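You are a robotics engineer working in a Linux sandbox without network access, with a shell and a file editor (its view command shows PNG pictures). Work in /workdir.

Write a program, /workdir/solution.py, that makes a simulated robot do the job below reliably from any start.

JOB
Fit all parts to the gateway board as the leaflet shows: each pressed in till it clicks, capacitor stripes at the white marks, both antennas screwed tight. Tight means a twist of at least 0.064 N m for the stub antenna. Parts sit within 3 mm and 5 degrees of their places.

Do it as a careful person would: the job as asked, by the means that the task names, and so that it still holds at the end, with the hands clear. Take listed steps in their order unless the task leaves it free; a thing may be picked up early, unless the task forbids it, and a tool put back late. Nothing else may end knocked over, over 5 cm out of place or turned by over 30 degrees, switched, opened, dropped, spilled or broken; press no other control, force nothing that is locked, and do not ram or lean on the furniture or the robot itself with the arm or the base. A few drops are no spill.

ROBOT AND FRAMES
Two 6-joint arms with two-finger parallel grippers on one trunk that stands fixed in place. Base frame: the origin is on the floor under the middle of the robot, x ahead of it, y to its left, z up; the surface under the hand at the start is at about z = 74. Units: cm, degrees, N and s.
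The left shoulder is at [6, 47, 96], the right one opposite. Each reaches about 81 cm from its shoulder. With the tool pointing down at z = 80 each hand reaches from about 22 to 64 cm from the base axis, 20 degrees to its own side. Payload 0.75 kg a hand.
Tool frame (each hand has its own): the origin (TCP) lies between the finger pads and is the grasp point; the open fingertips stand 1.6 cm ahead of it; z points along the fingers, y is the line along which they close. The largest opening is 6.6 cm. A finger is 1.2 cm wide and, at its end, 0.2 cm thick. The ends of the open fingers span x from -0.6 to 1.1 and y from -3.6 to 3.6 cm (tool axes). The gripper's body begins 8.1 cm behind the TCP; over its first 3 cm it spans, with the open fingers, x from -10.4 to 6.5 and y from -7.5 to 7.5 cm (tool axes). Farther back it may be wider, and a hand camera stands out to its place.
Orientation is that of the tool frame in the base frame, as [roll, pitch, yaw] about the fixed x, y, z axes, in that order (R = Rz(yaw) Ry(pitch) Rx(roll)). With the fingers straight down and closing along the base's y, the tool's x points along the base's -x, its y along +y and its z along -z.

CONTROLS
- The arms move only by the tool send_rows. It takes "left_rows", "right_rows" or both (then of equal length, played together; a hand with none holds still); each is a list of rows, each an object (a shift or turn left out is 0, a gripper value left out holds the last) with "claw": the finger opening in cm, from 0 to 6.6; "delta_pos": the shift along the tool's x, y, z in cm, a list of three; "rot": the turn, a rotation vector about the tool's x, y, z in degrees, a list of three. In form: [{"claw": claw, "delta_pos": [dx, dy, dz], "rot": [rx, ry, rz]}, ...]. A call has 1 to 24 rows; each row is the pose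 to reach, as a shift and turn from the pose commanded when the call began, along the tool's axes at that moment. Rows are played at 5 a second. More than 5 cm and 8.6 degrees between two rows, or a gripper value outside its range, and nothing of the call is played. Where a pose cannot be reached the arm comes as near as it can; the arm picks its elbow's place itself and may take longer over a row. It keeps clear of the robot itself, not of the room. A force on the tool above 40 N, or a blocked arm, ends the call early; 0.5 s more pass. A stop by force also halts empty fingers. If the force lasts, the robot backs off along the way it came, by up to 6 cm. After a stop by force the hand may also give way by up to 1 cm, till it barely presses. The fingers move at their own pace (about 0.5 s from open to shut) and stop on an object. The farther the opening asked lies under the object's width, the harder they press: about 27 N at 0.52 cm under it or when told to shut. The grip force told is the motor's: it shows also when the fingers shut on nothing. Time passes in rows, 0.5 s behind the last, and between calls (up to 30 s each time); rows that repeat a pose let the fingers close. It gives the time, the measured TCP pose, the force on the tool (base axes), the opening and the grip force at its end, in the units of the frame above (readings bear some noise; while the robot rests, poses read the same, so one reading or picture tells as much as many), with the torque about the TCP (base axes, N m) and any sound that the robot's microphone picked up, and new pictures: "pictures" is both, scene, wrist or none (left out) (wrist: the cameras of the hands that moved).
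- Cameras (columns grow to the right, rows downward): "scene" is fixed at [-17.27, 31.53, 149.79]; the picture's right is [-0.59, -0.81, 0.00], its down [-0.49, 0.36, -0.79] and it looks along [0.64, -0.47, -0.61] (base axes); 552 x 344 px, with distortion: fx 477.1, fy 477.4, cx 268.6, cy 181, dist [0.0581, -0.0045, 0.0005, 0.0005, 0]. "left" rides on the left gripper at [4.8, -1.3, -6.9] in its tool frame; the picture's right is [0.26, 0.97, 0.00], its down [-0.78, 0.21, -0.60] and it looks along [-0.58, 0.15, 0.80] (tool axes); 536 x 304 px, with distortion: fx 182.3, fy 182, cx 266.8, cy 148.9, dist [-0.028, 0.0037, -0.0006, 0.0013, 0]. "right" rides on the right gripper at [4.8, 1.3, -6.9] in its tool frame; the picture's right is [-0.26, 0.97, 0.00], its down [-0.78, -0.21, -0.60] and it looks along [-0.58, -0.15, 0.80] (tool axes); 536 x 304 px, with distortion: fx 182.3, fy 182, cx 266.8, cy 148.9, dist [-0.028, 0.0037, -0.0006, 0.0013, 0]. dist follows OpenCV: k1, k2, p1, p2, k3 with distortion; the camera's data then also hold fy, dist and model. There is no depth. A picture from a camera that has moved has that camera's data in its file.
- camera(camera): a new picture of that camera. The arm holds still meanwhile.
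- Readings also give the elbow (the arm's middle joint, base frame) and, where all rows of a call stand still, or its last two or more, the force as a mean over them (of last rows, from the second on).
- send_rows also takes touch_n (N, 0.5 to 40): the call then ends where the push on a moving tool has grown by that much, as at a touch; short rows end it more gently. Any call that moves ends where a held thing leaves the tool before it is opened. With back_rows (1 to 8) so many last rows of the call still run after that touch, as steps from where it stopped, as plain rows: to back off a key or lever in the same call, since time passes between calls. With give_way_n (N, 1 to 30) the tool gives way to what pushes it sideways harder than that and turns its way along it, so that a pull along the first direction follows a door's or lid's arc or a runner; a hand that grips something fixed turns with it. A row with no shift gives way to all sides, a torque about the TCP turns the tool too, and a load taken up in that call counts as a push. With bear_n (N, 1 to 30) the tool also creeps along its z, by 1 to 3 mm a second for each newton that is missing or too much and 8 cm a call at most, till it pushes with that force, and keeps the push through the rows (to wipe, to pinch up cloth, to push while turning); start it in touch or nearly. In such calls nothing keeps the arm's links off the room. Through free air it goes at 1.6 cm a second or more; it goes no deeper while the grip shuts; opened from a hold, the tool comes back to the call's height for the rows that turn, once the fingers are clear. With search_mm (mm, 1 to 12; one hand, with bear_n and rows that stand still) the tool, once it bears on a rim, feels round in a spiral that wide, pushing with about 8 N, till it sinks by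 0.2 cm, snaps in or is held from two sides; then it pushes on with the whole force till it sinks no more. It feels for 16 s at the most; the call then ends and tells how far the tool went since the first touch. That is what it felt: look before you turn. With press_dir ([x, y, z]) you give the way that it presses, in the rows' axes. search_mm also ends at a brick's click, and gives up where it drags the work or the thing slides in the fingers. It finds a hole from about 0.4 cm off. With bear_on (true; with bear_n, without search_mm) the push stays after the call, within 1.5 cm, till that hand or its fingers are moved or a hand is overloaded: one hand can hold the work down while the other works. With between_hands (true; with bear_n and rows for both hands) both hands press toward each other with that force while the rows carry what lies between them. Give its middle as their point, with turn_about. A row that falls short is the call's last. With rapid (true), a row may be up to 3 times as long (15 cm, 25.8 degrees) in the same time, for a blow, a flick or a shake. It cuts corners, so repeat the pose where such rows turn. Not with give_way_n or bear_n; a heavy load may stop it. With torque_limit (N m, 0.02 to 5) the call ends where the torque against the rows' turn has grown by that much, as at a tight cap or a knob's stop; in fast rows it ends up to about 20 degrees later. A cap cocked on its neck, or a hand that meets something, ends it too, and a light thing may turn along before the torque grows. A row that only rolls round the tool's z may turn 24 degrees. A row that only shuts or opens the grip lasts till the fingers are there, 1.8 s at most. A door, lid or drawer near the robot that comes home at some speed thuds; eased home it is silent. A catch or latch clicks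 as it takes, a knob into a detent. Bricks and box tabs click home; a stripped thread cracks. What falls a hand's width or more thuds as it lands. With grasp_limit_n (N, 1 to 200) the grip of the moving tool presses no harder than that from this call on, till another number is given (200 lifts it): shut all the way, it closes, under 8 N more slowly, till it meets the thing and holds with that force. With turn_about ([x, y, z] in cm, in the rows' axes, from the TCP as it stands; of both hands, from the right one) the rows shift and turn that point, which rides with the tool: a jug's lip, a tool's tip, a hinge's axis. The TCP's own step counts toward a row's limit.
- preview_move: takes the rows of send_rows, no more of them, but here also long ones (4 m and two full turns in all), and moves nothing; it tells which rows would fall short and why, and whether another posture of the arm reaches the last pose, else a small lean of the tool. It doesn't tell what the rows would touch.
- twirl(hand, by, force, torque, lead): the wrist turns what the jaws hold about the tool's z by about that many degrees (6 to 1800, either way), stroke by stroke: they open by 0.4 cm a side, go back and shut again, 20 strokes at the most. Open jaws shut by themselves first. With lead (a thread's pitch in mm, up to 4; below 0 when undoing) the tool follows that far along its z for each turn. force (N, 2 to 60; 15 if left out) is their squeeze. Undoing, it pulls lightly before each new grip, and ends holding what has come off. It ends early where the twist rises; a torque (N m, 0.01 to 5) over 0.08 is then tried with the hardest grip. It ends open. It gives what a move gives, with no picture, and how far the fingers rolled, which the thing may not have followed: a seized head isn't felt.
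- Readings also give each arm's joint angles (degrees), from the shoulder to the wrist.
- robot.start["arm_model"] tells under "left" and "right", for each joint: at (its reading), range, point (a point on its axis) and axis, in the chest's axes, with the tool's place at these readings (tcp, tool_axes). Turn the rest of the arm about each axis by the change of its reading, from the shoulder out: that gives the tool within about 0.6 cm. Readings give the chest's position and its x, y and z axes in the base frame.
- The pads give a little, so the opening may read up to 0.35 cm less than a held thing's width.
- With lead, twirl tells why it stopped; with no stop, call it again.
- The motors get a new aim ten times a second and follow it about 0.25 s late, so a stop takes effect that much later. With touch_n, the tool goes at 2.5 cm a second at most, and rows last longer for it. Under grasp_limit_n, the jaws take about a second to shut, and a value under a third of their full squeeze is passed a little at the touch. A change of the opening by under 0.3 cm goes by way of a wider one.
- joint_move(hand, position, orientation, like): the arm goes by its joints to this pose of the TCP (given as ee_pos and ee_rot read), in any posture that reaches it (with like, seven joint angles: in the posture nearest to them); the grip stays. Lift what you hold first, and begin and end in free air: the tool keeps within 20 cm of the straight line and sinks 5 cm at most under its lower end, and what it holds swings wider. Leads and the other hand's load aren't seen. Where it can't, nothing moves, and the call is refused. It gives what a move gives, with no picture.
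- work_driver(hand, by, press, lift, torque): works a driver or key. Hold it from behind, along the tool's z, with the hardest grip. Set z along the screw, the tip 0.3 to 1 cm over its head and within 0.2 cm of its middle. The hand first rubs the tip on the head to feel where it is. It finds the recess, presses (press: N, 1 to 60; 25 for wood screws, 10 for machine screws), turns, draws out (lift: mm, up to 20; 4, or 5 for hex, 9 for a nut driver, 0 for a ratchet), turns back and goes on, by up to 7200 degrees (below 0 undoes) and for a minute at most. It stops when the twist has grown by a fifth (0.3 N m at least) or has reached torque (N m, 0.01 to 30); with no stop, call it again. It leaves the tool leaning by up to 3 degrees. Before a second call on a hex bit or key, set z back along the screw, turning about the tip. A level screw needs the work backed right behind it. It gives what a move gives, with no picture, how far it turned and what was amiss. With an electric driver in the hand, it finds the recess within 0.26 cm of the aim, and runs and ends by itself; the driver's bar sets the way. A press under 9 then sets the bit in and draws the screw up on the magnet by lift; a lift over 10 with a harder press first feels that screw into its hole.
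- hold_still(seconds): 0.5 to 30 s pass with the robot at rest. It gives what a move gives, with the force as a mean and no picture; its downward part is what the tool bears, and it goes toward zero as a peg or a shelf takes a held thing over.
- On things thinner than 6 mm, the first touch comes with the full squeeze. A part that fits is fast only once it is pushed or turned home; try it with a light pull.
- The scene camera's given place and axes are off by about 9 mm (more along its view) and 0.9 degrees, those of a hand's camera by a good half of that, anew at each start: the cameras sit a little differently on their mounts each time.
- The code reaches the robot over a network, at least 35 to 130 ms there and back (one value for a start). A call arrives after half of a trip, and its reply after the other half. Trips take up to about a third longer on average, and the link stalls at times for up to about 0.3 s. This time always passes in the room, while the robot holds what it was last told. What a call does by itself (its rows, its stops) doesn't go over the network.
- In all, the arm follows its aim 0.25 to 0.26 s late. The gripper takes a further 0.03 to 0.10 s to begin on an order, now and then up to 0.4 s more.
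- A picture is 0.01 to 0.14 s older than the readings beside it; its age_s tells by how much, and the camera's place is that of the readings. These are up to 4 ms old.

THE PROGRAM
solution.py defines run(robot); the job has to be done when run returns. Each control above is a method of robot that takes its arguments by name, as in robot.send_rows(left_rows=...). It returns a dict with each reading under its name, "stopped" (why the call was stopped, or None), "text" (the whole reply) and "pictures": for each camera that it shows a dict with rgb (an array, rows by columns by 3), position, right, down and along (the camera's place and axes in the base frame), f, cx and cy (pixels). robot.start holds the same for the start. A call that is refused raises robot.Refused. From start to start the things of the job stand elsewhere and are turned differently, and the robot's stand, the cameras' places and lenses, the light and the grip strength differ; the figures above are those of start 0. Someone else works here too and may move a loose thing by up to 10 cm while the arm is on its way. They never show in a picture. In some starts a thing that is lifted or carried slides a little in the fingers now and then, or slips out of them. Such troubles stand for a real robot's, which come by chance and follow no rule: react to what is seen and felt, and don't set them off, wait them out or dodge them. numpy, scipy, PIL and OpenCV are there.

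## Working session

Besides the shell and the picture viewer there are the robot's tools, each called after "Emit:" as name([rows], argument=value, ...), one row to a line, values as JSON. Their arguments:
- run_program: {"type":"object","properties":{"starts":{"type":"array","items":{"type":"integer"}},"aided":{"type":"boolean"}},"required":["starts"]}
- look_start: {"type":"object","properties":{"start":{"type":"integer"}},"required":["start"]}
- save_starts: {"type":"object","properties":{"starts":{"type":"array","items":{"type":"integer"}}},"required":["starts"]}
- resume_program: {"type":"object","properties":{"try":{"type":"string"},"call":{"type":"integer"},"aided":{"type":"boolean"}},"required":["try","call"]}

Start 0 reads:
clock: 0.0
left_ee_pos: [33.91, 9.71, 96.8]
left_ee_rot: [178.9, -0.8, 179.8]
left_wrist_force: [0.3, 1.1, -0.5]
left_ft_torque: [-0.01, -0.02, -0.01]
left_grip_width: 6.59
left_finger_force: 0.1
left_joint angles: [53.2, 23.4, 0.0, 75.0, 0.0, 82.9, 52.9]
left_elbow: [16.42, 33.32, 121.15]
right_ee_pos: [31.32, -16.31, 103.74]
right_ee_rot: [-179.2, -0.8, -179.7]
right_wrist_force: [0.0, 0.8, 0.7]
right_ft_torque: [-0.07, -0.03, 0.02]
right_grip_width: 6.62
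right_finger_force: 0.0
right_joint angles: [50.4, 8.3, 0.0, 83.8, 0.1, 89.1, 50.1]
right_elbow: [12.58, -39.41, 124.86]
chest position: [0.0, 0.0, 96.01]
chest axes: [[1.0, 0.0, 0.0], [0.0, 1.0, 0.0], [0.0, 0.0, 1.0]]
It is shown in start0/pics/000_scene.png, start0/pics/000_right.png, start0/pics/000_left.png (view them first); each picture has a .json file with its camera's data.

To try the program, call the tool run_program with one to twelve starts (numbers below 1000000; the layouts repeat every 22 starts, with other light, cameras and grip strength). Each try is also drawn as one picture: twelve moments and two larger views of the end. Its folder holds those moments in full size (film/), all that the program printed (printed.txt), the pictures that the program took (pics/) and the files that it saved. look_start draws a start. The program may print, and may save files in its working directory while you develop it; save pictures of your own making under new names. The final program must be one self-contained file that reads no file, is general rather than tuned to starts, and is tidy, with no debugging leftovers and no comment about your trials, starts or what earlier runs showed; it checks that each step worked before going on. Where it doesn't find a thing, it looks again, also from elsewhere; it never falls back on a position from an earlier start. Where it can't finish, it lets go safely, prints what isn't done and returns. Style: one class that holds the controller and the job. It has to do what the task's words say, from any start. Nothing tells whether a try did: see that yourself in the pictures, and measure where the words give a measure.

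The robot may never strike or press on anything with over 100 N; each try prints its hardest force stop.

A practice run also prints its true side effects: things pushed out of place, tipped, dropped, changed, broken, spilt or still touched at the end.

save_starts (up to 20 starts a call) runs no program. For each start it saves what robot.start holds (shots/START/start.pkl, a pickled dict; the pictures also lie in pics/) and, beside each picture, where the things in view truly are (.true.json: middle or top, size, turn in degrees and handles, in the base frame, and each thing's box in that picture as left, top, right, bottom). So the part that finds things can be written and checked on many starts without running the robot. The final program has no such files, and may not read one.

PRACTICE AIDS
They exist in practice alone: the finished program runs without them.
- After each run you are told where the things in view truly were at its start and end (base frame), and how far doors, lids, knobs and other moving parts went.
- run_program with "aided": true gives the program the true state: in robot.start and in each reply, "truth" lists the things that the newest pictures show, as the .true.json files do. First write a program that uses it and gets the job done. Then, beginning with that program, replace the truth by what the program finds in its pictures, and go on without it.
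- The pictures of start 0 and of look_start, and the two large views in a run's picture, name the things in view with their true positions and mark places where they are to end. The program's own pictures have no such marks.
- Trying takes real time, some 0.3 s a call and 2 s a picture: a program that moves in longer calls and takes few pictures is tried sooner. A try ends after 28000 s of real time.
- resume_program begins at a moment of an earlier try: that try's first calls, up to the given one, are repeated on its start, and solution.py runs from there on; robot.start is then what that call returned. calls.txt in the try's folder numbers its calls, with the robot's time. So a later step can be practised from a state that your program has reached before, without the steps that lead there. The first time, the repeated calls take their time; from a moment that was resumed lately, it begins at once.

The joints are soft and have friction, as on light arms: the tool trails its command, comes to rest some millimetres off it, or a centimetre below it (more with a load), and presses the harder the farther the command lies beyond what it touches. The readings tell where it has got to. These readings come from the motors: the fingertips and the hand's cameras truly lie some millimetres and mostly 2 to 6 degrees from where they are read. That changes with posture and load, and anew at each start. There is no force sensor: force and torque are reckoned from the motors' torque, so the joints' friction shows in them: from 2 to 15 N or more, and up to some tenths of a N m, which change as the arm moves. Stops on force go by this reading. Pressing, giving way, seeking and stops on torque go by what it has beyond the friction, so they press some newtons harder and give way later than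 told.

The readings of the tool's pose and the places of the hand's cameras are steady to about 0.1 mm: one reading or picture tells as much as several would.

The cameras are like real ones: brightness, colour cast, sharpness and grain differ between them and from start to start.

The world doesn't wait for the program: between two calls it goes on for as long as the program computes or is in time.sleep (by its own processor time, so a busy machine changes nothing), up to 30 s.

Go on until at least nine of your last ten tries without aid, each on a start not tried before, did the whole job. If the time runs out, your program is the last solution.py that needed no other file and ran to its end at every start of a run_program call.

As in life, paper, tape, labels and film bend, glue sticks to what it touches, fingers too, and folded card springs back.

```bash
cd /workdir; ls -laR . | head -50; for f in start0/pics/*.json; do echo $f; cat $f; echo; done; nproc; free -g
```

```text
.:
total 16
drwxr-xr-x  4 agent agent 4096 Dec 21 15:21 .
drwxr-xr-x 22 root  root  4096 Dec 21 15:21 ..
drwxr-xr-x  2 agent agent 4096 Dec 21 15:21 pics
drwxr-xr-x  3 agent agent 4096 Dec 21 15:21 start0

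./pics:
total 8
drwxr-xr-x 2 agent agent 4096 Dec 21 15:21 .
drwxr-xr-x 4 agent agent 4096 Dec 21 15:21 ..

./start0:
total 12
drwxr-xr-x 3 agent agent 4096 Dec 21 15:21 .
drwxr-xr-x 4 agent agent 4096 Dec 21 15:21 ..
drwxr-xr-x 2 agent agent 4096 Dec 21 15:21 pics

./start0/pics:
total 712
drwxr-xr-x 2 agent agent   4096 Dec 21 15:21 .
drwxr-xr-x 3 agent agent   4096 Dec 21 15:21 ..
-rw-r--r-- 1 agent agent    269 Jan  1  1970 000_left.json
-rw-r--r-- 1 agent agent 199874 Jan  1  1970 000_left.png
-rw-r--r-- 1 agent agent    275 Jan  1  1970 000_right.json
-rw-r--r-- 1 agent agent 226815 Jan  1  1970 000_right.png
-rw-r--r-- 1 agent agent    275 Jan  1  1970 000_scene.json
-rw-r--r-- 1 agent agent 277664 Jan  1  1970 000_scene.png
start0/pics/000_left.json
{"position": [29.28, 8.33, 103.82], "right": [-0.2538, 0.967, 0.0209], "down": [0.784, 0.1931, 0.59], "along": [0.5665, 0.1662, -0.8071], "f": 182.3, "cx": 266.8, "cy": 148.9, "fy": 182.0, "dist": [-0.028, 0.0037, -0.0006, 0.0013, 0], "model": "radial", "age_s": 0.023}
start0/pics/000_right.json
{"position": [26.74, -14.91, 110.81], "right": [0.25, 0.9681, -0.0178], "down": [0.7846, -0.1918, 0.5895], "along": [0.5672, -0.1614, -0.8076], "f": 182.3, "cx": 266.8, "cy": 148.9, "fy": 182.0, "dist": [-0.028, 0.0037, -0.0006, 0.0013, 0], "model": "radial", "age_s": 0.025}
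start0/pics/000_scene.json
{"position": [-17.27, 31.53, 149.79], "right": [-0.5866, -0.8098, 0.0], "down": [-0.493, 0.3571, -0.7934], "along": [0.6425, -0.4654, -0.6088], "f": 477.1, "cx": 268.6, "cy": 181.0, "fy": 477.4, "dist": [0.0581, -0.0045, 0.0005, 0.0005, 0], "model": "radial", "age_s": 0.107}
2
               total        used        free      shared  buff/cache   available
Mem:               3           0           3           0           0           3
Swap:              0           0           0
```

View /workdir/start0/pics/000_scene.png

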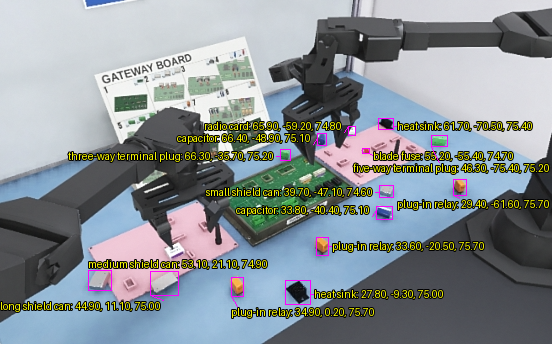

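View /workdir/start0/pics/000_left.png

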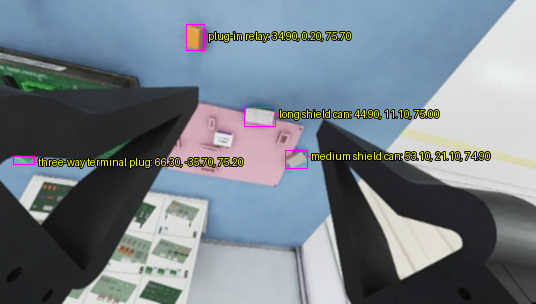

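View /workdir/start0/pics/000_right.png

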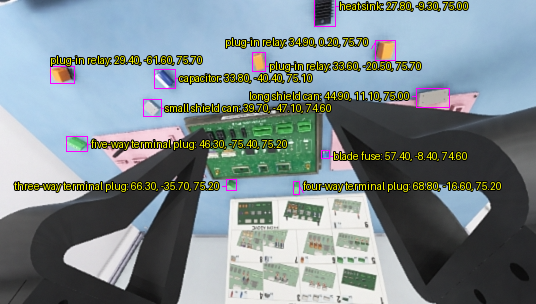

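Emit:
save_starts(starts=[0,1,2,3,4,5,6,7,8,9,10,11,12,13,14,15,16,17,18,19])

```text
shots/0: start.pkl, pics/000_scene.true.json, pics/000_right.true.json, pics/000_left.true.json
shots/1: start.pkl, pics/000_scene.true.json, pics/000_right.true.json, pics/000_left.true.json
shots/2: start.pkl, pics/000_scene.true.json, pics/000_right.true.json, pics/000_left.true.json
shots/3: start.pkl, pics/000_scene.true.json, pics/000_right.true.json, pics/000_left.true.json
shots/4: start.pkl, pics/000_scene.true.json, pics/000_right.true.json, pics/000_left.true.json
shots/5: start.pkl, pics/000_scene.true.json, pics/000_right.true.json, pics/000_left.true.json
shots/6: start.pkl, pics/000_scene.true.json, pics/000_right.true.json, pics/000_left.true.json
shots/7: start.pkl, pics/000_scene.true.json, pics/000_right.true.json, pics/000_left.true.json
shots/8: start.pkl, pics/000_scene.true.json, pics/000_right.true.json, pics/000_left.true.json
shots/9: start.pkl, pics/000_scene.true.json, pics/000_right.true.json, pics/000_left.true.json
shots/10: start.pkl, pics/000_scene.true.json, pics/000_right.true.json, pics/000_left.true.json
shots/11: start.pkl, pics/000_scene.true.json, pics/000_right.true.json, pics/000_left.true.json
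shots/12: start.pkl, pics/000_scene.true.json, pics/000_right.true.json, pics/000_left.true.json
shots/13: start.pkl, pics/000_scene.true.json, pics/000_right.true.json, pics/000_left.true.json
shots/14: start.pkl, pics/000_scene.true.json, pics/000_right.true.json, pics/000_left.true.json
shots/15: start.pkl, pics/000_scene.true.json, pics/000_right.true.json, pics/000_left.true.json
shots/16: start.pkl, pics/000_scene.true.json, pics/000_right.true.json, pics/000_left.true.json
shots/17: start.pkl, pics/000_scene.true.json, pics/000_right.true.json, pics/000_left.true.json
shots/18: start.pkl, pics/000_scene.true.json, pics/000_right.true.json, pics/000_left.true.json
shots/19: start.pkl, pics/000_scene.true.json, pics/000_right.true.json, pics/000_left.true.json
```

```bash
cd /workdir; ls -la shots/0 shots/0/pics; for c in scene left right; do echo $c; cat shots/0/pics/000_$c.true.json; echo; done; python3 -c "
import pickle
d=pickle.load(open('shots/0/start.pkl','rb'))
for k,v in d.items():
    if k=='pictures':
        for c,p in v.items(): print(c,{a:(b if a!='rgb' else b.shape) for a,b in p.items()})
    else: print(k,repr(v))
"; python3 -V; pip list 2>/dev/null
```

```text
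shots/0:
total 1528
drwxr-xr-x  3 agent agent    4096 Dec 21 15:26 .
drwxr-xr-x 22 agent agent    4096 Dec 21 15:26 ..
drwxr-xr-x  2 agent agent    4096 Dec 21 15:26 pics
-rw-r--r--  1 agent agent 1552280 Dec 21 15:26 start.pkl

shots/0/pics:
total 700
drwxr-xr-x 2 agent agent   4096 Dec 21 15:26 .
drwxr-xr-x 3 agent agent   4096 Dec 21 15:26 ..
-rw-r--r-- 1 agent agent    269 Jan  1  1970 000_left.json
-rw-r--r-- 1 agent agent 200255 Jan  1  1970 000_left.png
-rw-r--r-- 1 agent agent   2322 Jan  1  1970 000_left.true.json
-rw-r--r-- 1 agent agent    275 Jan  1  1970 000_right.json
-rw-r--r-- 1 agent agent 215467 Jan  1  1970 000_right.png
-rw-r--r-- 1 agent agent   2514 Jan  1  1970 000_right.true.json
-rw-r--r-- 1 agent agent    275 Jan  1  1970 000_scene.json
-rw-r--r-- 1 agent agent 266047 Jan  1  1970 000_scene.png
-rw-r--r-- 1 agent agent   2615 Jan  1  1970 000_scene.true.json
scene
{"time_s": 0.0, "things": [{"name": "medium shield can", "centre": [53.1, 21.1, 74.9], "size": [3.7, 2.9, 1.2], "yaw": 135.0, "tilt": 9, "foot_top_z": [74.0, 75.9], "box": [88, 270, 111, 290]}, {"name": "small shield can", "centre": [39.7, -47.1, 74.6], "size": [2.7, 2.7, 1.2], "yaw": 29.0, "tilt": 0, "foot_top_z": [74.0, 75.2], "box": [379, 185, 393, 197]}, {"name": "long shield can", "centre": [44.9, 11.1, 75.0], "size": [4.9, 2.5, 1.2], "yaw": -87.0, "tilt": 18, "foot_top_z": [74.0, 76.0], "box": [150, 271, 178, 295]}, {"name": "heat sink", "centre": [61.7, -70.5, 75.4], "size": [4.4, 2.6, 2.0], "yaw": -7.0, "tilt": 16, "foot_top_z": [74.0, 76.8], "box": [378, 118, 393, 129]}, {"name": "heat sink", "centre": [27.8, -9.3, 75.0], "size": [4.4, 2.6, 2.0], "yaw": -2.0, "tilt": 0, "foot_top_z": [74.0, 76.0], "box": [285, 280, 310, 304]}, {"name": "blade fuse", "centre": [55.2, -55.4, 74.7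], "size": [0.6, 1.9, 1.9], "yaw": -122.0, "tilt": 87, "foot_top_z": [74.4, 75.1], "box": [362, 148, 369, 153]}, {"name": "blade fuse", "centre": [57.4, -8.4, 74.6], "size": [0.6, 1.9, 1.9], "yaw": -84.0, "tilt": 86, "foot_top_z": [73.9, 75.4]}, {"name": "three-way terminal plug", "centre": [66.3, -35.7, 75.2], "size": [2.3, 1.4, 2.5], "yaw": 34.0, "tilt": 0, "foot_top_z": [74.0, 76.5], "box": [280, 149, 290, 160]}, {"name": "four-way terminal plug", "centre": [68.8, -16.6, 75.2], "size": [3.0, 1.4, 2.5], "yaw": -12.0, "tilt": 0, "foot_top_z": [74.0, 76.5]}, {"name": "five-way terminal plug", "centre": [46.3, -75.4, 75.2], "size": [3.8, 1.4, 2.5], "yaw": 38.0, "tilt": 0, "foot_top_z": [74.0, 76.5], "box": [431, 135, 447, 146]}, {"name": "plug-in relay", "centre": [34.9, 0.2, 75.7], "size": [1.6, 2.4, 3.4], "yaw": 88.0, "tilt": 0, "foot_top_z": [74.0, 77.4], "box": [231, 277, 243, 296]}, {"name": "plug-in relay", "centre": [29.4, -61.6, 75.7], "size": [1.6, 2.4, 3.4], "yaw": 65.0, "tilt": 0, "foot_top_z": [74.0, 77.4], "box": [453, 179, 466, 195]}, {"name": "plug-in relay", "centre": [33.6, -20.5, 75.7], "size": [1.6, 2.4, 3.4], "yaw": 96.0, "tilt": 0, "foot_top_z": [74.0, 77.4], "box": [316, 237, 328, 255]}, {"name": "capacitor", "centre": [66.4, -48.9, 75.1], "size": [2.2, 2.2, 3.6], "yaw": -135.0, "tilt": 90, "foot_top_z": [73.7, 76.4], "box": [317, 133, 326, 145]}, {"name": "capacitor", "centre": [33.8, -40.4, 75.1], "size": [2.2, 2.2, 3.6], "yaw": -65.0, "tilt": 90, "foot_top_z": [73.8, 76.4], "box": [376, 206, 392, 219]}, {"name": "radio card", "centre": [65.9, -59.2, 74.8], "size": [3.4, 1.2, 3.5], "yaw": 134.0, "tilt": 85, "foot_top_z": [73.9, 75.7], "box": [348, 126, 355, 135]}]}
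left
{"time_s": 0.0, "things": [{"name": "medium shield can", "centre": [53.1, 21.1, 74.9], "size": [3.7, 2.9, 1.2], "yaw": 135.0, "tilt": 9, "foot_top_z": [74.0, 75.9], "box": [285, 150, 307, 168]}, {"name": "small shield can", "centre": [39.7, -47.1, 74.6], "size": [2.7, 2.7, 1.2], "yaw": 29.0, "tilt": 0, "foot_top_z": [74.0, 75.2]}, {"name": "long shield can", "centre": [44.9, 11.1, 75.0], "size": [4.9, 2.5, 1.2], "yaw": -87.0, "tilt": 18, "foot_top_z": [74.0, 76.0], "box": [244, 107, 275, 126]}, {"name": "heat sink", "centre": [61.7, -70.5, 75.4], "size": [4.4, 2.6, 2.0], "yaw": -7.0, "tilt": 16, "foot_top_z": [74.0, 76.8]}, {"name": "heat sink", "centre": [27.8, -9.3, 75.0], "size": [4.4, 2.6, 2.0], "yaw": -2.0, "tilt": 0, "foot_top_z": [74.0, 76.0]}, {"name": "blade fuse", "centre": [55.2, -55.4, 74.7], "size": [0.6, 1.9, 1.9], "yaw": -122.0, "tilt": 87, "foot_top_z": [74.4, 75.1]}, {"name": "blade fuse", "centre": [57.4, -8.4, 74.6], "size": [0.6, 1.9, 1.9], "yaw": -84.0, "tilt": 86, "foot_top_z": [73.9, 75.4]}, {"name": "three-way terminal plug", "centre": [66.3, -35.7, 75.2], "size": [2.3, 1.4, 2.5], "yaw": 34.0, "tilt": 0, "foot_top_z": [74.0, 76.5], "box": [13, 156, 34, 164]}, {"name": "four-way terminal plug", "centre": [68.8, -16.6, 75.2], "size": [3.0, 1.4, 2.5], "yaw": -12.0, "tilt": 0, "foot_top_z": [74.0, 76.5]}, {"name": "five-way terminal plug", "centre": [46.3, -75.4, 75.2], "size": [3.8, 1.4, 2.5], "yaw": 38.0, "tilt": 0, "foot_top_z": [74.0, 76.5]}, {"name": "plug-in relay", "centre": [34.9, 0.2, 75.7], "size": [1.6, 2.4, 3.4], "yaw": 88.0, "tilt": 0, "foot_top_z": [74.0, 77.4], "box": [186, 24, 204, 50]}, {"name": "plug-in relay", "centre": [29.4, -61.6, 75.7], "size": [1.6, 2.4, 3.4], "yaw": 65.0, "tilt": 0, "foot_top_z": [74.0, 77.4]}, {"name": "plug-in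 relay", "centre": [33.6, -20.5, 75.7], "size": [1.6, 2.4, 3.4], "yaw": 96.0, "tilt": 0, "foot_top_z": [74.0, 77.4]}, {"name": "capacitor", "centre": [66.4, -48.9, 75.1], "size": [2.2, 2.2, 3.6], "yaw": -135.0, "tilt": 90, "foot_top_z": [73.7, 76.4]}, {"name": "capacitor", "centre": [33.8, -40.4, 75.1], "size": [2.2, 2.2, 3.6], "yaw": -65.0, "tilt": 90, "foot_top_z": [73.8, 76.4]}, {"name": "radio card", "centre": [65.9, -59.2, 74.8], "size": [3.4, 1.2, 3.5], "yaw": 134.0, "tilt": 85, "foot_top_z": [73.9, 75.7]}]}
right
{"time_s": 0.0, "things": [{"name": "medium shield can", "centre": [53.1, 21.1, 74.9], "size": [3.7, 2.9, 1.2], "yaw": 135.0, "tilt": 9, "foot_top_z": [74.0, 75.9]}, {"name": "small shield can", "centre": [39.7, -47.1, 74.6], "size": [2.7, 2.7, 1.2], "yaw": 29.0, "tilt": 0, "foot_top_z": [74.0, 75.2], "box": [143, 99, 161, 116]}, {"name": "long shield can", "centre": [44.9, 11.1, 75.0], "size": [4.9, 2.5, 1.2], "yaw": -87.0, "tilt": 18, "foot_top_z": [74.0, 76.0], "box": [416, 88, 449, 107]}, {"name": "heat sink", "centre": [61.7, -70.5, 75.4], "size": [4.4, 2.6, 2.0], "yaw": -7.0, "tilt": 16, "foot_top_z": [74.0, 76.8]}, {"name": "heat sink", "centre": [27.8, -9.3, 75.0], "size": [4.4, 2.6, 2.0], "yaw": -2.0, "tilt": 0, "foot_top_z": [74.0, 76.0], "box": [314, -11, 335, 26]}, {"name": "blade fuse", "centre": [55.2, -55.4, 74.7], "size": [0.6, 1.9, 1.9], "yaw": -122.0, "tilt": 87, "foot_top_z": [74.4, 75.1]}, {"name": "blade fuse", "centre": [57.4, -8.4, 74.6], "size": [0.6, 1.9, 1.9], "yaw": -84.0, "tilt": 86, "foot_top_z": [73.9, 75.4], "box": [321, 150, 329, 158]}, {"name": "three-way terminal plug", "centre": [66.3, -35.7, 75.2], "size": [2.3, 1.4, 2.5], "yaw": 34.0, "tilt": 0, "foot_top_z": [74.0, 76.5], "box": [226, 179, 236, 190]}, {"name": "four-way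 terminal plug", "centre": [68.8, -16.6, 75.2], "size": [3.0, 1.4, 2.5], "yaw": -12.0, "tilt": 0, "foot_top_z": [74.0, 76.5], "box": [293, 181, 299, 194]}, {"name": "five-way terminal plug", "centre": [46.3, -75.4, 75.2], "size": [3.8, 1.4, 2.5], "yaw": 38.0, "tilt": 0, "foot_top_z": [74.0, 76.5], "box": [66, 136, 87, 151]}, {"name": "plug-in relay", "centre": [34.9, 0.2, 75.7], "size": [1.6, 2.4, 3.4], "yaw": 88.0, "tilt": 0, "foot_top_z": [74.0, 77.4], "box": [375, 40, 395, 60]}, {"name": "plug-in relay", "centre": [29.4, -61.6, 75.7], "size": [1.6, 2.4, 3.4], "yaw": 65.0, "tilt": 0, "foot_top_z": [74.0, 77.4], "box": [50, 66, 74, 83]}, {"name": "plug-in relay", "centre": [33.6, -20.5, 75.7], "size": [1.6, 2.4, 3.4], "yaw": 96.0, "tilt": 0, "foot_top_z": [74.0, 77.4], "box": [252, 52, 265, 71]}, {"name": "capacitor", "centre": [66.4, -48.9, 75.1], "size": [2.2, 2.2, 3.6], "yaw": -135.0, "tilt": 90, "foot_top_z": [73.7, 76.4]}, {"name": "capacitor", "centre": [33.8, -40.4, 75.1], "size": [2.2, 2.2, 3.6], "yaw": -65.0, "tilt": 90, "foot_top_z": [73.8, 76.4], "box": [154, 69, 175, 88]}, {"name": "radio card", "centre": [65.9, -59.2, 74.8], "size": [3.4, 1.2, 3.5], "yaw": 134.0, "tilt": 85, "foot_top_z": [73.9, 75.7]}]}
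stopped None
text 'clock: 0.0\nleft_ee_pos: [33.91, 9.71, 96.8]\nleft_ee_rot: [178.9, -0.8, 179.8]\nleft_wrist_force: [0.3, 1.1, -0.5]\nleft_ft_torque: [-0.01, -0.02, -0.01]\nleft_grip_width: 6.59\nleft_finger_force: 0.1\nleft_joint angles: [53.2, 23.4, 0.0, 75.0, 0.0, 82.9, 52.9]\nleft_elbow: [16.42, 33.32, 121.15]\nright_ee_pos: [31.32, -16.31, 103.74]\nright_ee_rot: [-179.2, -0.8, -179.7]\nright_wrist_force: [0.0, 0.8, 0.7]\nright_ft_torque: [-0.07, -0.03, 0.02]\nright_grip_width: 6.62\nright_finger_force: 0.0\nright_joint angles: [50.4, 8.3, 0.0, 83.8, 0.1, 89.1, 50.1]\nright_elbow: [12.58, -39.41, 124.86]\nchest position: [0.0, 0.0, 96.01]\nchest axes: [[1.0, 0.0, 0.0], [0.0, 1.0, 0.0], [0.0, 0.0, 1.0]]'
clock 0.0
left_ee_pos [33.91, 9.71, 96.8]
left_ee_rot [178.9, -0.8, 179.8]
left_wrist_force [0.3, 1.1, -0.5]
left_ft_torque [-0.01, -0.02, -0.01]
left_grip_width 6.59
left_finger_force 0.1
left_joint angles [53.2, 23.4, 0.0, 75.0, 0.0, 82.9, 52.9]
left_elbow [16.42, 33.32, 121.15]
right_ee_pos [31.32, -16.31, 103.74]
right_ee_rot [-179.2, -0.8, -179.7]
right_wrist_force [0.0, 0.8, 0.7]
right_ft_torque [-0.07, -0.03, 0.02]
right_grip_width 6.62
right_finger_force 0.0
right_joint angles [50.4, 8.3, 0.0, 83.8, 0.1, 89.1, 50.1]
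right_elbow [12.58, -39.41, 124.86]
chest position [0.0, 0.0, 96.01]
chest axes [[1.0, 0.0, 0.0], [0.0, 1.0, 0.0], [0.0, 0.0, 1.0]]
scene {'position': array([-17.27,  31.53, 149.79]), 'right': array([-0.5866, -0.8098,  0.    ]), 'down': array([-0.493 ,  0.3571, -0.7934]), 'along': array([ 0.6425, -0.4654, -0.6088]), 'f': 477.1, 'cx': 268.6, 'cy': 181.0, 'fy': 477.4, 'dist': array([ 0.0581, -0.0045,  0.0005,  0.0005,  0.    ]), 'model': 'radial', 'age_s': 0.107, 'rgb': (344, 552, 3)}
right {'position': array([ 26.74, -14.91, 110.81]), 'right': array([ 0.25  ,  0.9681, -0.0178]), 'down': array([ 0.7846, -0.1918,  0.5895]), 'along': array([ 0.5672, -0.1614, -0.8076]), 'f': 182.3, 'cx': 266.8, 'cy': 148.9, 'fy': 182.0, 'dist': array([-0.028 ,  0.0037, -0.0006,  0.0013,  0.    ]), 'model': 'radial', 'age_s': 0.025, 'rgb': (304, 536, 3)}
left {'position': array([ 29.28,   8.33, 103.82]), 'right': array([-0.2538,  0.967 ,  0.0209]), 'down': array([0.784 , 0.1931, 0.59  ]), 'along': array([ 0.5665,  0.1662, -0.8071]), 'f': 182.3, 'cx': 266.8, 'cy': 148.9, 'fy': 182.0, 'dist': array([-0.028 ,  0.0037, -0.0006,  0.0013,  0.    ]), 'model': 'radial', 'age_s': 0.023, 'rgb': (304, 536, 3)}
arm_model {'left': {'at': [53.16, 23.41, 0.0, 75.03, 0.03, 82.9, 52.9], 'range': [[-175.0, 175.0], [-104.0, 70.0], [0.0, 0.0], [2.0, 178.0], [-175.0, 175.0], [-105.0, 126.0], [-175.0, 175.0]], 'point': [[6.0, 47.0, -4.8], [6.0, 47.0, 0.0], [6.0, 47.0, 0.0], [16.42, 33.09, 25.17], [28.28, 17.25, 22.23], [34.21, 9.34, 20.76], [34.06, 9.53, 10.29]], 'axis': [[0.0, 0.0, -1.0], [0.8004, 0.5995, 0.0], [0.0, 0.0, 0.0], [0.8004, 0.5995, 0.0], [-0.593, 0.7917, 0.1468], [0.8003, 0.5996, -0.0005], [0.0144, -0.0185, 0.9997]], 'slides': [False, False, False, False, False, False, False], 'tcp': [33.93, 9.71, 0.79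], 'tool_axes': [[-0.9999, 0.0036, 0.0137], [0.0039, 0.9998, 0.0184], [-0.0136, 0.0185, -0.9997]]}, 'right': {'at': [50.44, 8.3, 0.0, 83.81, 0.1, 89.07, 50.14], 'range': [[-175.0, 175.0], [-104.0, 70.0], [0.0, 0.0], [2.0, 178.0], [-175.0, 175.0], [-105.0, 126.0], [-175.0, 175.0]], 'point': [[6.0, -47.0, -4.81], [6.0, -47.0, 0.0], [6.0, -47.0, 0.0], [12.51, -39.12, 28.83], [25.24, -23.71, 28.09], [31.6, -16.0, 27.72], [31.45, -16.16, 17.25]], 'axis': [[0.0, 0.0, 1.0], [-0.771, 0.6369, 0.0], [0.0, 0.0, 0.0], [-0.771, 0.6369, 0.0], [0.6365, 0.7704, -0.0368], [-0.7709, 0.6369, 0.0017], [-0.0144, -0.0148, -0.9998]], 'slides': [False, False, False, False, False, False, False], 'tcp': [31.32, -16.3, 7.75], 'tool_axes': [[-0.9999, -0.0044, 0.0137], [-0.0046, 0.9999, -0.0147], [-0.0136, -0.0148, -0.9998]]}}
Python 3.13.15
```

View /workdir/v/a.png

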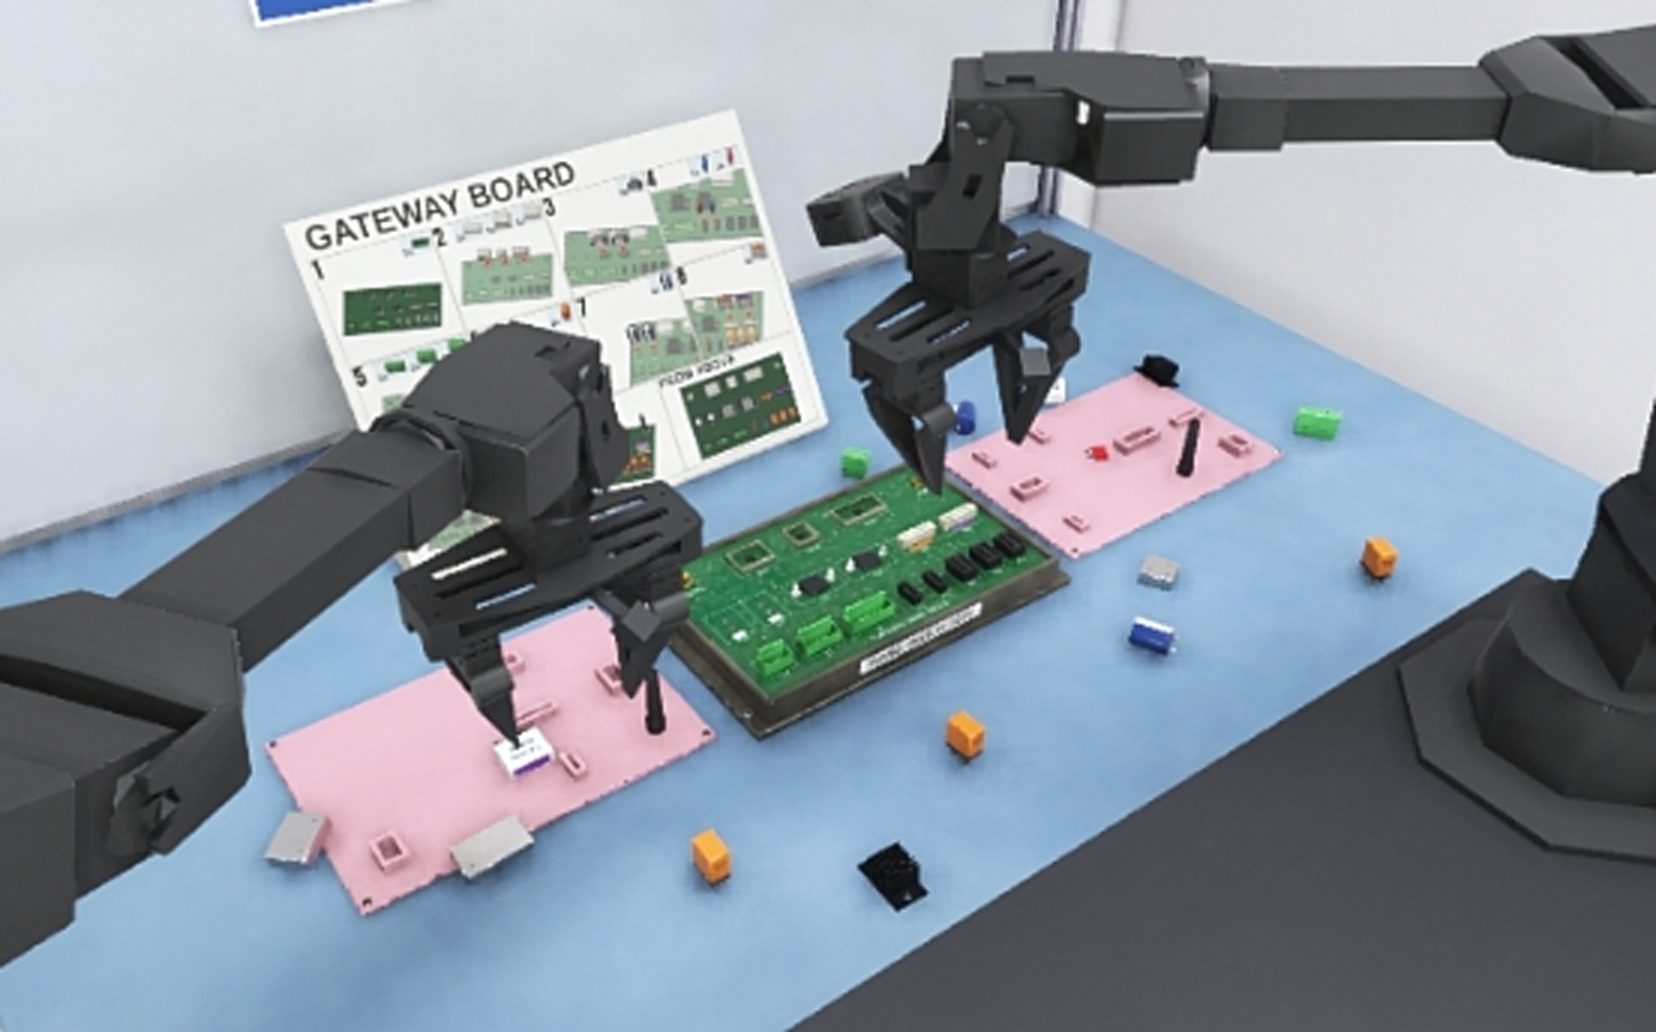

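View /workdir/v/b.png

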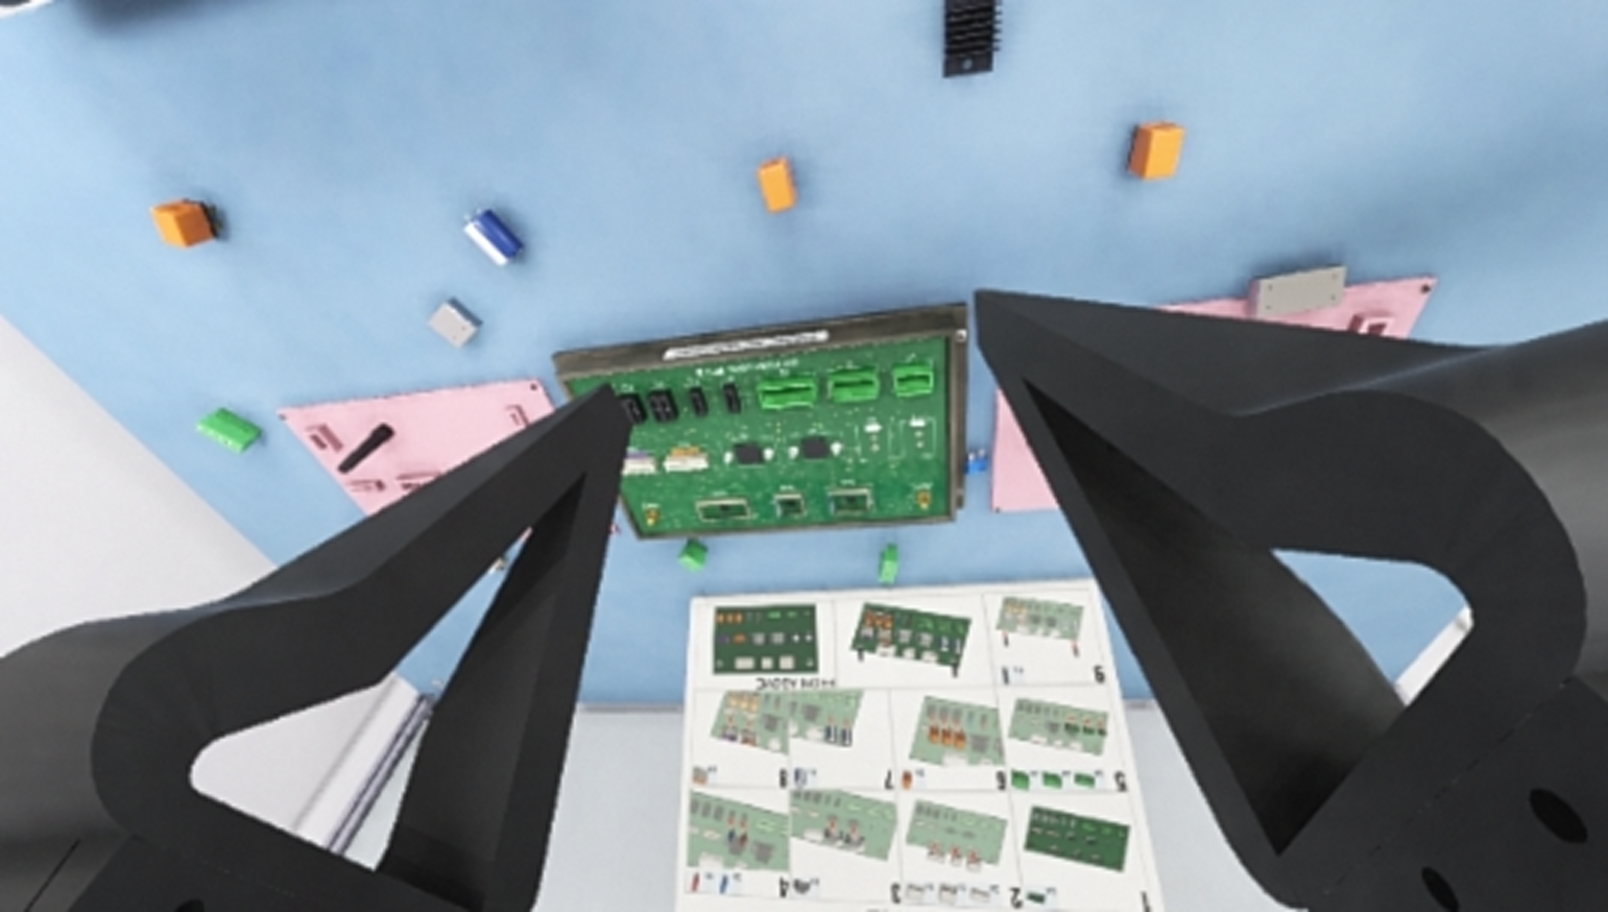

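```bash
cd /workdir; python3 - <<'E'
import cv2,numpy as np
for k in range(5):
    ims=[cv2.resize(cv2.imread(f'shots/{s}/pics/000_scene.png'),None,fx=1.75,fy=1.75,interpolation=cv2.INTER_CUBIC) for s in range(4*k,4*k+4)]
    cv2.imwrite(f'v/m{k}.png',np.vstack([np.hstack(ims[:2]),np.hstack(ims[2:])]))
import json
for s in range(20):
    d=json.load(open(f'shots/{s}/pics/000_scene.true.json'))
    print('start',s,len(d['things']))
    if s<8:
      for t in d['things']: print('   ',t['name'],t['centre'],t['size'],t.get('yaw'),t.get('tilt'),t.get('foot_top_z'),[k for k in t if k not in('name','centre','size','yaw','tilt','foot_top_z','box')])
E
```

```text
start 0 16
    medium shield can [53.1, 21.1, 74.9] [3.7, 2.9, 1.2] 135.0 9 [74.0, 75.9] []
    small shield can [39.7, -47.1, 74.6] [2.7, 2.7, 1.2] 29.0 0 [74.0, 75.2] []
    long shield can [44.9, 11.1, 75.0] [4.9, 2.5, 1.2] -87.0 18 [74.0, 76.0] []
    heat sink [61.7, -70.5, 75.4] [4.4, 2.6, 2.0] -7.0 16 [74.0, 76.8] []
    heat sink [27.8, -9.3, 75.0] [4.4, 2.6, 2.0] -2.0 0 [74.0, 76.0] []
    blade fuse [55.2, -55.4, 74.7] [0.6, 1.9, 1.9] -122.0 87 [74.4, 75.1] []
    blade fuse [57.4, -8.4, 74.6] [0.6, 1.9, 1.9] -84.0 86 [73.9, 75.4] []
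    three-way terminal plug [66.3, -35.7, 75.2] [2.3, 1.4, 2.5] 34.0 0 [74.0, 76.5] []
    four-way terminal plug [68.8, -16.6, 75.2] [3.0, 1.4, 2.5] -12.0 0 [74.0, 76.5] []
    five-way terminal plug [46.3, -75.4, 75.2] [3.8, 1.4, 2.5] 38.0 0 [74.0, 76.5] []
    plug-in relay [34.9, 0.2, 75.7] [1.6, 2.4, 3.4] 88.0 0 [74.0, 77.4] []
    plug-in relay [29.4, -61.6, 75.7] [1.6, 2.4, 3.4] 65.0 0 [74.0, 77.4] []
    plug-in relay [33.6, -20.5, 75.7] [1.6, 2.4, 3.4] 96.0 0 [74.0, 77.4] []
    capacitor [66.4, -48.9, 75.1] [2.2, 2.2, 3.6] -135.0 90 [73.7, 76.4] []
    capacitor [33.8, -40.4, 75.1] [2.2, 2.2, 3.6] -65.0 90 [73.8, 76.4] []
    radio card [65.9, -59.2, 74.8] [3.4, 1.2, 3.5] 134.0 85 [73.9, 75.7] []
start 1 16
    medium shield can [49.6, 20.3, 74.6] [3.7, 2.9, 1.2] -151.0 0 [74.0, 75.2] []
    small shield can [44.0, -75.7, 75.0] [2.7, 2.7, 1.2] 128.0 12 [74.0, 75.9] []
    long shield can [60.8, 3.9, 74.9] [4.9, 2.5, 1.2] 37.0 6 [74.0, 75.8] []
    heat sink [67.7, -52.5, 75.0] [4.4, 2.6, 2.0] -16.0 0 [74.0, 76.0] []
    heat sink [49.5, 3.3, 75.5] [4.4, 2.6, 2.0] -75.0 0 [74.5, 76.5] []
    blade fuse [30.9, -31.5, 74.2] [0.6, 1.9, 1.9] 113.0 87 [73.9, 74.6] []
    blade fuse [35.8, -38.5, 74.2] [0.6, 1.9, 1.9] -142.0 87 [73.9, 74.6] []
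    three-way terminal plug [33.3, -64.0, 75.2] [2.3, 1.4, 2.5] -55.0 0 [74.0, 76.5] []
    four-way terminal plug [55.7, 18.9, 75.2] [3.0, 1.4, 2.5] -78.0 0 [74.0, 76.5] []
    five-way terminal plug [63.0, -42.1, 75.2] [3.8, 1.4, 2.5] -118.0 0 [74.0, 76.5] []
    plug-in relay [53.7, -3.9, 76.2] [1.6, 2.4, 3.4] 158.0 5 [74.5, 78.0] []
    plug-in relay [46.7, -47.5, 75.2] [1.6, 2.4, 3.4] 90.0 95 [74.0, 76.3] []
    plug-in relay [62.1, -6.4, 75.7] [1.6, 2.4, 3.4] -148.0 0 [74.0, 77.4] []
    capacitor [51.3, -52.6, 76.2] [2.2, 2.2, 3.6] 26.0 15 [74.2, 78.2] []
    capacitor [30.6, -51.6, 75.1] [2.2, 2.2, 3.6] 127.0 90 [73.9, 76.3] []
    radio card [50.7, -59.5, 75.1] [3.4, 1.2, 3.5] -103.0 90 [74.5, 75.7] []
start 2 16
    medium shield can [36.1, 17.8, 74.6] [3.7, 2.9, 1.2] -134.0 0 [74.0, 75.2] []
    small shield can [46.8, -54.0, 75.1] [2.7, 2.7, 1.2] 144.0 0 [74.5, 75.7] []
    long shield can [27.5, 2.3, 74.6] [4.9, 2.5, 1.2] -160.0 0 [74.0, 75.2] []
    heat sink [34.5, -59.7, 75.0] [4.4, 2.6, 2.0] 116.0 0 [74.0, 76.0] []
    heat sink [61.9, -13.0, 75.0] [4.4, 2.6, 2.0] 52.0 0 [74.0, 76.0] []
    blade fuse [60.6, -38.3, 74.2] [0.6, 1.9, 1.9] 34.0 87 [73.9, 74.6] []
    blade fuse [52.1, -13.4, 74.6] [0.6, 1.9, 1.9] -59.0 114 [74.0, 75.3] []
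    three-way terminal plug [33.6, -27.6, 75.2] [2.3, 1.4, 2.5] -117.0 0 [74.0, 76.5] []
    four-way terminal plug [50.8, -2.2, 75.7] [3.0, 1.4, 2.5] 89.0 0 [74.5, 77.0] []
    five-way terminal plug [66.3, -66.8, 75.2] [3.8, 1.4, 2.5] -57.0 0 [74.0, 76.5] []
    plug-in relay [51.0, 18.7, 75.7] [1.6, 2.4, 3.4] 62.0 0 [74.0, 77.4] []
    plug-in relay [29.8, -76.5, 75.7] [1.6, 2.4, 3.4] 0.0 0 [74.0, 77.4] []
    plug-in relay [44.7, 11.0, 76.3] [1.6, 2.4, 3.4] 179.0 0 [74.6, 78.0] []
    capacitor [57.2, -61.6, 75.6] [2.2, 2.2, 3.6] -26.0 90 [74.4, 76.8] []
    capacitor [51.4, -53.3, 75.6] [2.2, 2.2, 3.6] -14.0 90 [74.2, 76.9] []
    radio card [51.1, -47.4, 75.3] [3.4, 1.2, 3.5] 80.0 89 [74.5, 76.0] []
start 3 16
    medium shield can [51.9, 5.4, 75.1] [3.7, 2.9, 1.2] 94.0 0 [74.5, 75.7] []
    small shield can [60.4, -38.8, 74.9] [2.7, 2.7, 1.2] -29.0 12 [74.0, 75.7] []
    long shield can [66.0, -17.8, 74.6] [4.9, 2.5, 1.2] -95.0 0 [74.0, 75.2] []
    heat sink [36.0, -70.0, 75.0] [4.4, 2.6, 2.0] -5.0 0 [74.0, 76.0] []
    heat sink [34.2, 23.5, 75.0] [4.4, 2.6, 2.0] -5.0 0 [74.0, 76.0] []
    blade fuse [32.0, -23.7, 74.2] [0.6, 1.9, 1.9] -51.0 87 [73.9, 74.6] []
    blade fuse [49.0, 26.6, 74.2] [0.6, 1.9, 1.9] -78.0 87 [73.9, 74.6] []
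    three-way terminal plug [52.8, -44.1, 75.7] [2.3, 1.4, 2.5] 15.0 0 [74.5, 77.0] []
    four-way terminal plug [61.8, 7.3, 74.7] [3.0, 1.4, 2.5] 88.0 90 [74.0, 75.3] []
    five-way terminal plug [40.5, -58.2, 75.7] [3.8, 1.4, 2.5] 162.0 0 [74.5, 77.0] []
    plug-in relay [48.4, 13.6, 76.2] [1.6, 2.4, 3.4] -74.0 0 [74.5, 77.9] []
    plug-in relay [29.5, -47.3, 75.7] [1.6, 2.4, 3.4] -22.0 0 [74.0, 77.4] []
    plug-in relay [31.4, -11.1, 75.7] [1.6, 2.4, 3.4] -131.0 0 [74.0, 77.4] []
    capacitor [72.4, -38.0, 75.1] [2.2, 2.2, 3.6] -68.0 90 [73.6, 76.6] []
    capacitor [57.3, -39.6, 75.7] [2.2, 2.2, 3.6] -29.0 95 [74.2, 77.2] []
    radio card [46.0, -49.5, 75.1] [3.4, 1.2, 3.5] -125.0 90 [74.5, 75.7] []
start 4 16
    medium shield can [39.2, 14.5, 74.6] [3.7, 2.9, 1.2] -100.0 0 [74.0, 75.2] []
    small shield can [59.4, -71.0, 75.1] [2.7, 2.7, 1.2] 154.0 0 [74.5, 75.7] []
    long shield can [68.3, -41.8, 74.6] [4.9, 2.5, 1.2] 142.0 0 [74.0, 75.2] []
    heat sink [30.4, -54.4, 75.0] [4.4, 2.6, 2.0] 57.0 0 [74.0, 76.0] []
    heat sink [59.6, 16.9, 75.3] [4.4, 2.6, 2.0] 85.0 7 [74.0, 76.5] []
    blade fuse [75.4, -52.5, 74.2] [0.6, 1.9, 1.9] -115.0 87 [73.9, 74.6] []
    blade fuse [50.4, 5.2, 74.7] [0.6, 1.9, 1.9] 151.0 87 [74.4, 75.1] []
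    three-way terminal plug [57.9, -60.6, 75.7] [2.3, 1.4, 2.5] -63.0 0 [74.5, 77.0] []
    four-way terminal plug [51.0, 11.3, 75.7] [3.0, 1.4, 2.5] -104.0 0 [74.5, 77.0] []
    five-way terminal plug [74.5, -45.2, 75.2] [3.8, 1.4, 2.5] -43.0 0 [74.0, 76.5] []
    plug-in relay [34.3, -19.8, 75.7] [1.6, 2.4, 3.4] 170.0 0 [74.0, 77.4] []
    plug-in relay [56.5, -50.3, 76.2] [1.6, 2.4, 3.4] -45.0 8 [74.4, 78.0] []
    plug-in relay [37.5, -33.5, 75.7] [1.6, 2.4, 3.4] -165.0 0 [74.0, 77.4] []
    capacitor [61.4, -51.3, 76.5] [2.2, 2.2, 3.6] -94.0 0 [74.7, 78.2] []
    capacitor [53.0, -46.9, 75.1] [2.2, 2.2, 3.6] 92.0 90 [73.7, 76.4] []
    radio card [37.8, -63.1, 74.6] [3.4, 1.2, 3.5] -25.0 90 [74.0, 75.2] []
start 5 16
    medium shield can [69.8, -26.5, 74.6] [3.7, 2.9, 1.2] -134.0 0 [74.0, 75.2] []
    small shield can [51.0, -79.6, 75.1] [2.7, 2.7, 1.2] 122.0 0 [74.5, 75.7] []
    long shield can [68.3, -11.6, 74.6] [4.9, 2.5, 1.2] 27.0 0 [74.0, 75.2] []
    heat sink [66.4, -83.6, 75.0] [4.4, 2.6, 2.0] 139.0 0 [74.0, 76.0] []
    heat sink [30.1, -21.0, 75.0] [4.4, 2.6, 2.0] 88.0 0 [74.0, 76.0] []
    blade fuse [25.9, -62.5, 74.2] [0.6, 1.9, 1.9] -50.0 87 [73.9, 74.6] []
    blade fuse [42.6, -28.2, 74.6] [0.6, 1.9, 1.9] -13.0 113 [74.0, 75.3] []
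    three-way terminal plug [70.0, -36.4, 75.2] [2.3, 1.4, 2.5] 76.0 0 [74.0, 76.5] []
    four-way terminal plug [38.0, -14.1, 75.2] [3.0, 1.4, 2.5] -117.0 0 [74.0, 76.5] []
    five-way terminal plug [58.9, -68.4, 75.7] [3.8, 1.4, 2.5] -129.0 0 [74.5, 77.0] []
    plug-in relay [51.0, -1.3, 76.2] [1.6, 2.4, 3.4] 72.0 0 [74.5, 77.9] []
    plug-in relay [41.2, -82.8, 75.7] [1.6, 2.4, 3.4] -106.0 0 [74.0, 77.4] []
    plug-in relay [54.9, 14.1, 75.7] [1.6, 2.4, 3.4] -67.0 0 [74.0, 77.4] []
    capacitor [65.1, -63.6, 75.1] [2.2, 2.2, 3.6] -10.0 90 [73.6, 76.6] []
    capacitor [55.9, -58.6, 76.2] [2.2, 2.2, 3.6] -45.0 11 [74.3, 78.2] []
    radio card [30.2, -74.7, 74.6] [3.4, 1.2, 3.5] -112.0 90 [74.0, 75.2] []
start 6 16
    medium shield can [47.3, -1.1, 75.1] [3.7, 2.9, 1.2] 84.0 0 [74.5, 75.7] []
    small shield can [64.7, -34.9, 74.6] [2.7, 2.7, 1.2] -103.0 0 [74.0, 75.2] []
    long shield can [62.6, -27.0, 74.6] [4.9, 2.5, 1.2] 171.0 0 [74.0, 75.2] []
    heat sink [51.5, -58.6, 75.5] [4.4, 2.6, 2.0] -20.0 0 [74.5, 76.5] []
    heat sink [31.6, 5.0, 75.0] [4.4, 2.6, 2.0] -167.0 0 [74.0, 76.0] []
    blade fuse [62.1, -42.4, 74.2] [0.6, 1.9, 1.9] 3.0 87 [73.9, 74.6] []
    blade fuse [52.6, -12.3, 74.5] [0.6, 1.9, 1.9] 90.0 102 [74.0, 75.0] []
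    three-way terminal plug [46.1, -56.9, 75.7] [2.3, 1.4, 2.5] 15.0 0 [74.5, 77.0] []
    four-way terminal plug [61.9, -11.8, 75.2] [3.0, 1.4, 2.5] -142.0 0 [74.0, 76.5] []
    five-way terminal plug [40.6, -69.6, 75.7] [3.8, 1.4, 2.5] -145.0 0 [74.5, 77.0] []
    plug-in relay [45.0, 4.9, 76.2] [1.6, 2.4, 3.4] 30.0 0 [74.5, 77.9] []
    plug-in relay [26.6, -48.2, 75.7] [1.6, 2.4, 3.4] -86.0 0 [74.0, 77.4] []
    plug-in relay [34.6, -2.3, 75.7] [1.6, 2.4, 3.4] 160.0 0 [74.0, 77.4] []
    capacitor [68.9, -54.3, 75.1] [2.2, 2.2, 3.6] 104.0 90 [73.6, 76.7] []
    capacitor [61.0, -47.5, 75.1] [2.2, 2.2, 3.6] 13.0 90 [73.7, 76.5] []
    radio card [29.9, -36.5, 74.6] [3.4, 1.2, 3.5] 16.0 90 [74.0, 75.2] []
start 7 16
    medium shield can [59.6, 11.5, 74.9] [3.7, 2.9, 1.2] 180.0 11 [74.0, 75.9] []
    small shield can [64.2, -18.5, 74.6] [2.7, 2.7, 1.2] -1.0 0 [74.0, 75.2] []
    long shield can [32.1, -0.2, 74.6] [4.9, 2.5, 1.2] 78.0 0 [74.0, 75.2] []
    heat sink [63.4, -30.2, 75.0] [4.4, 2.6, 2.0] -149.0 0 [74.0, 76.0] []
    heat sink [44.0, 14.9, 75.5] [4.4, 2.6, 2.0] 74.0 0 [74.5, 76.5] []
    blade fuse [62.7, -45.6, 74.2] [0.6, 1.9, 1.9] 168.0 87 [73.9, 74.6] []
    blade fuse [54.8, 4.5, 74.7] [0.6, 1.9, 1.9] -25.0 87 [74.4, 75.1] []
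    three-way terminal plug [65.6, -41.9, 75.2] [2.3, 1.4, 2.5] 151.0 0 [74.0, 76.5] []
    four-way terminal plug [35.3, 24.1, 75.2] [3.0, 1.4, 2.5] -147.0 0 [74.0, 76.5] []
    five-way terminal plug [42.3, -67.4, 74.7] [3.8, 1.4, 2.5] 21.0 90 [74.0, 75.3] []
    plug-in relay [29.4, -9.6, 75.7] [1.6, 2.4, 3.4] -87.0 0 [74.0, 77.4] []
    plug-in relay [28.6, -46.8, 75.7] [1.6, 2.4, 3.4] -180.0 0 [74.0, 77.4] []
    plug-in relay [24.4, 6.0, 75.7] [1.6, 2.4, 3.4] 1.0 0 [74.0, 77.4] []
    capacitor [56.7, -44.1, 75.6] [2.2, 2.2, 3.6] 132.0 90 [74.2, 77.1] []
    capacitor [37.1, -37.1, 75.1] [2.2, 2.2, 3.6] 135.0 90 [73.7, 76.4] []
    radio card [52.2, -52.6, 75.1] [3.4, 1.2, 3.5] 93.0 90 [74.5, 75.7] []
start 8 16
start 9 16
start 10 16
start 11 16
start 12 16
start 13 16
start 14 16
start 15 16
start 16 16
start 17 16
start 18 16
start 19 16
```

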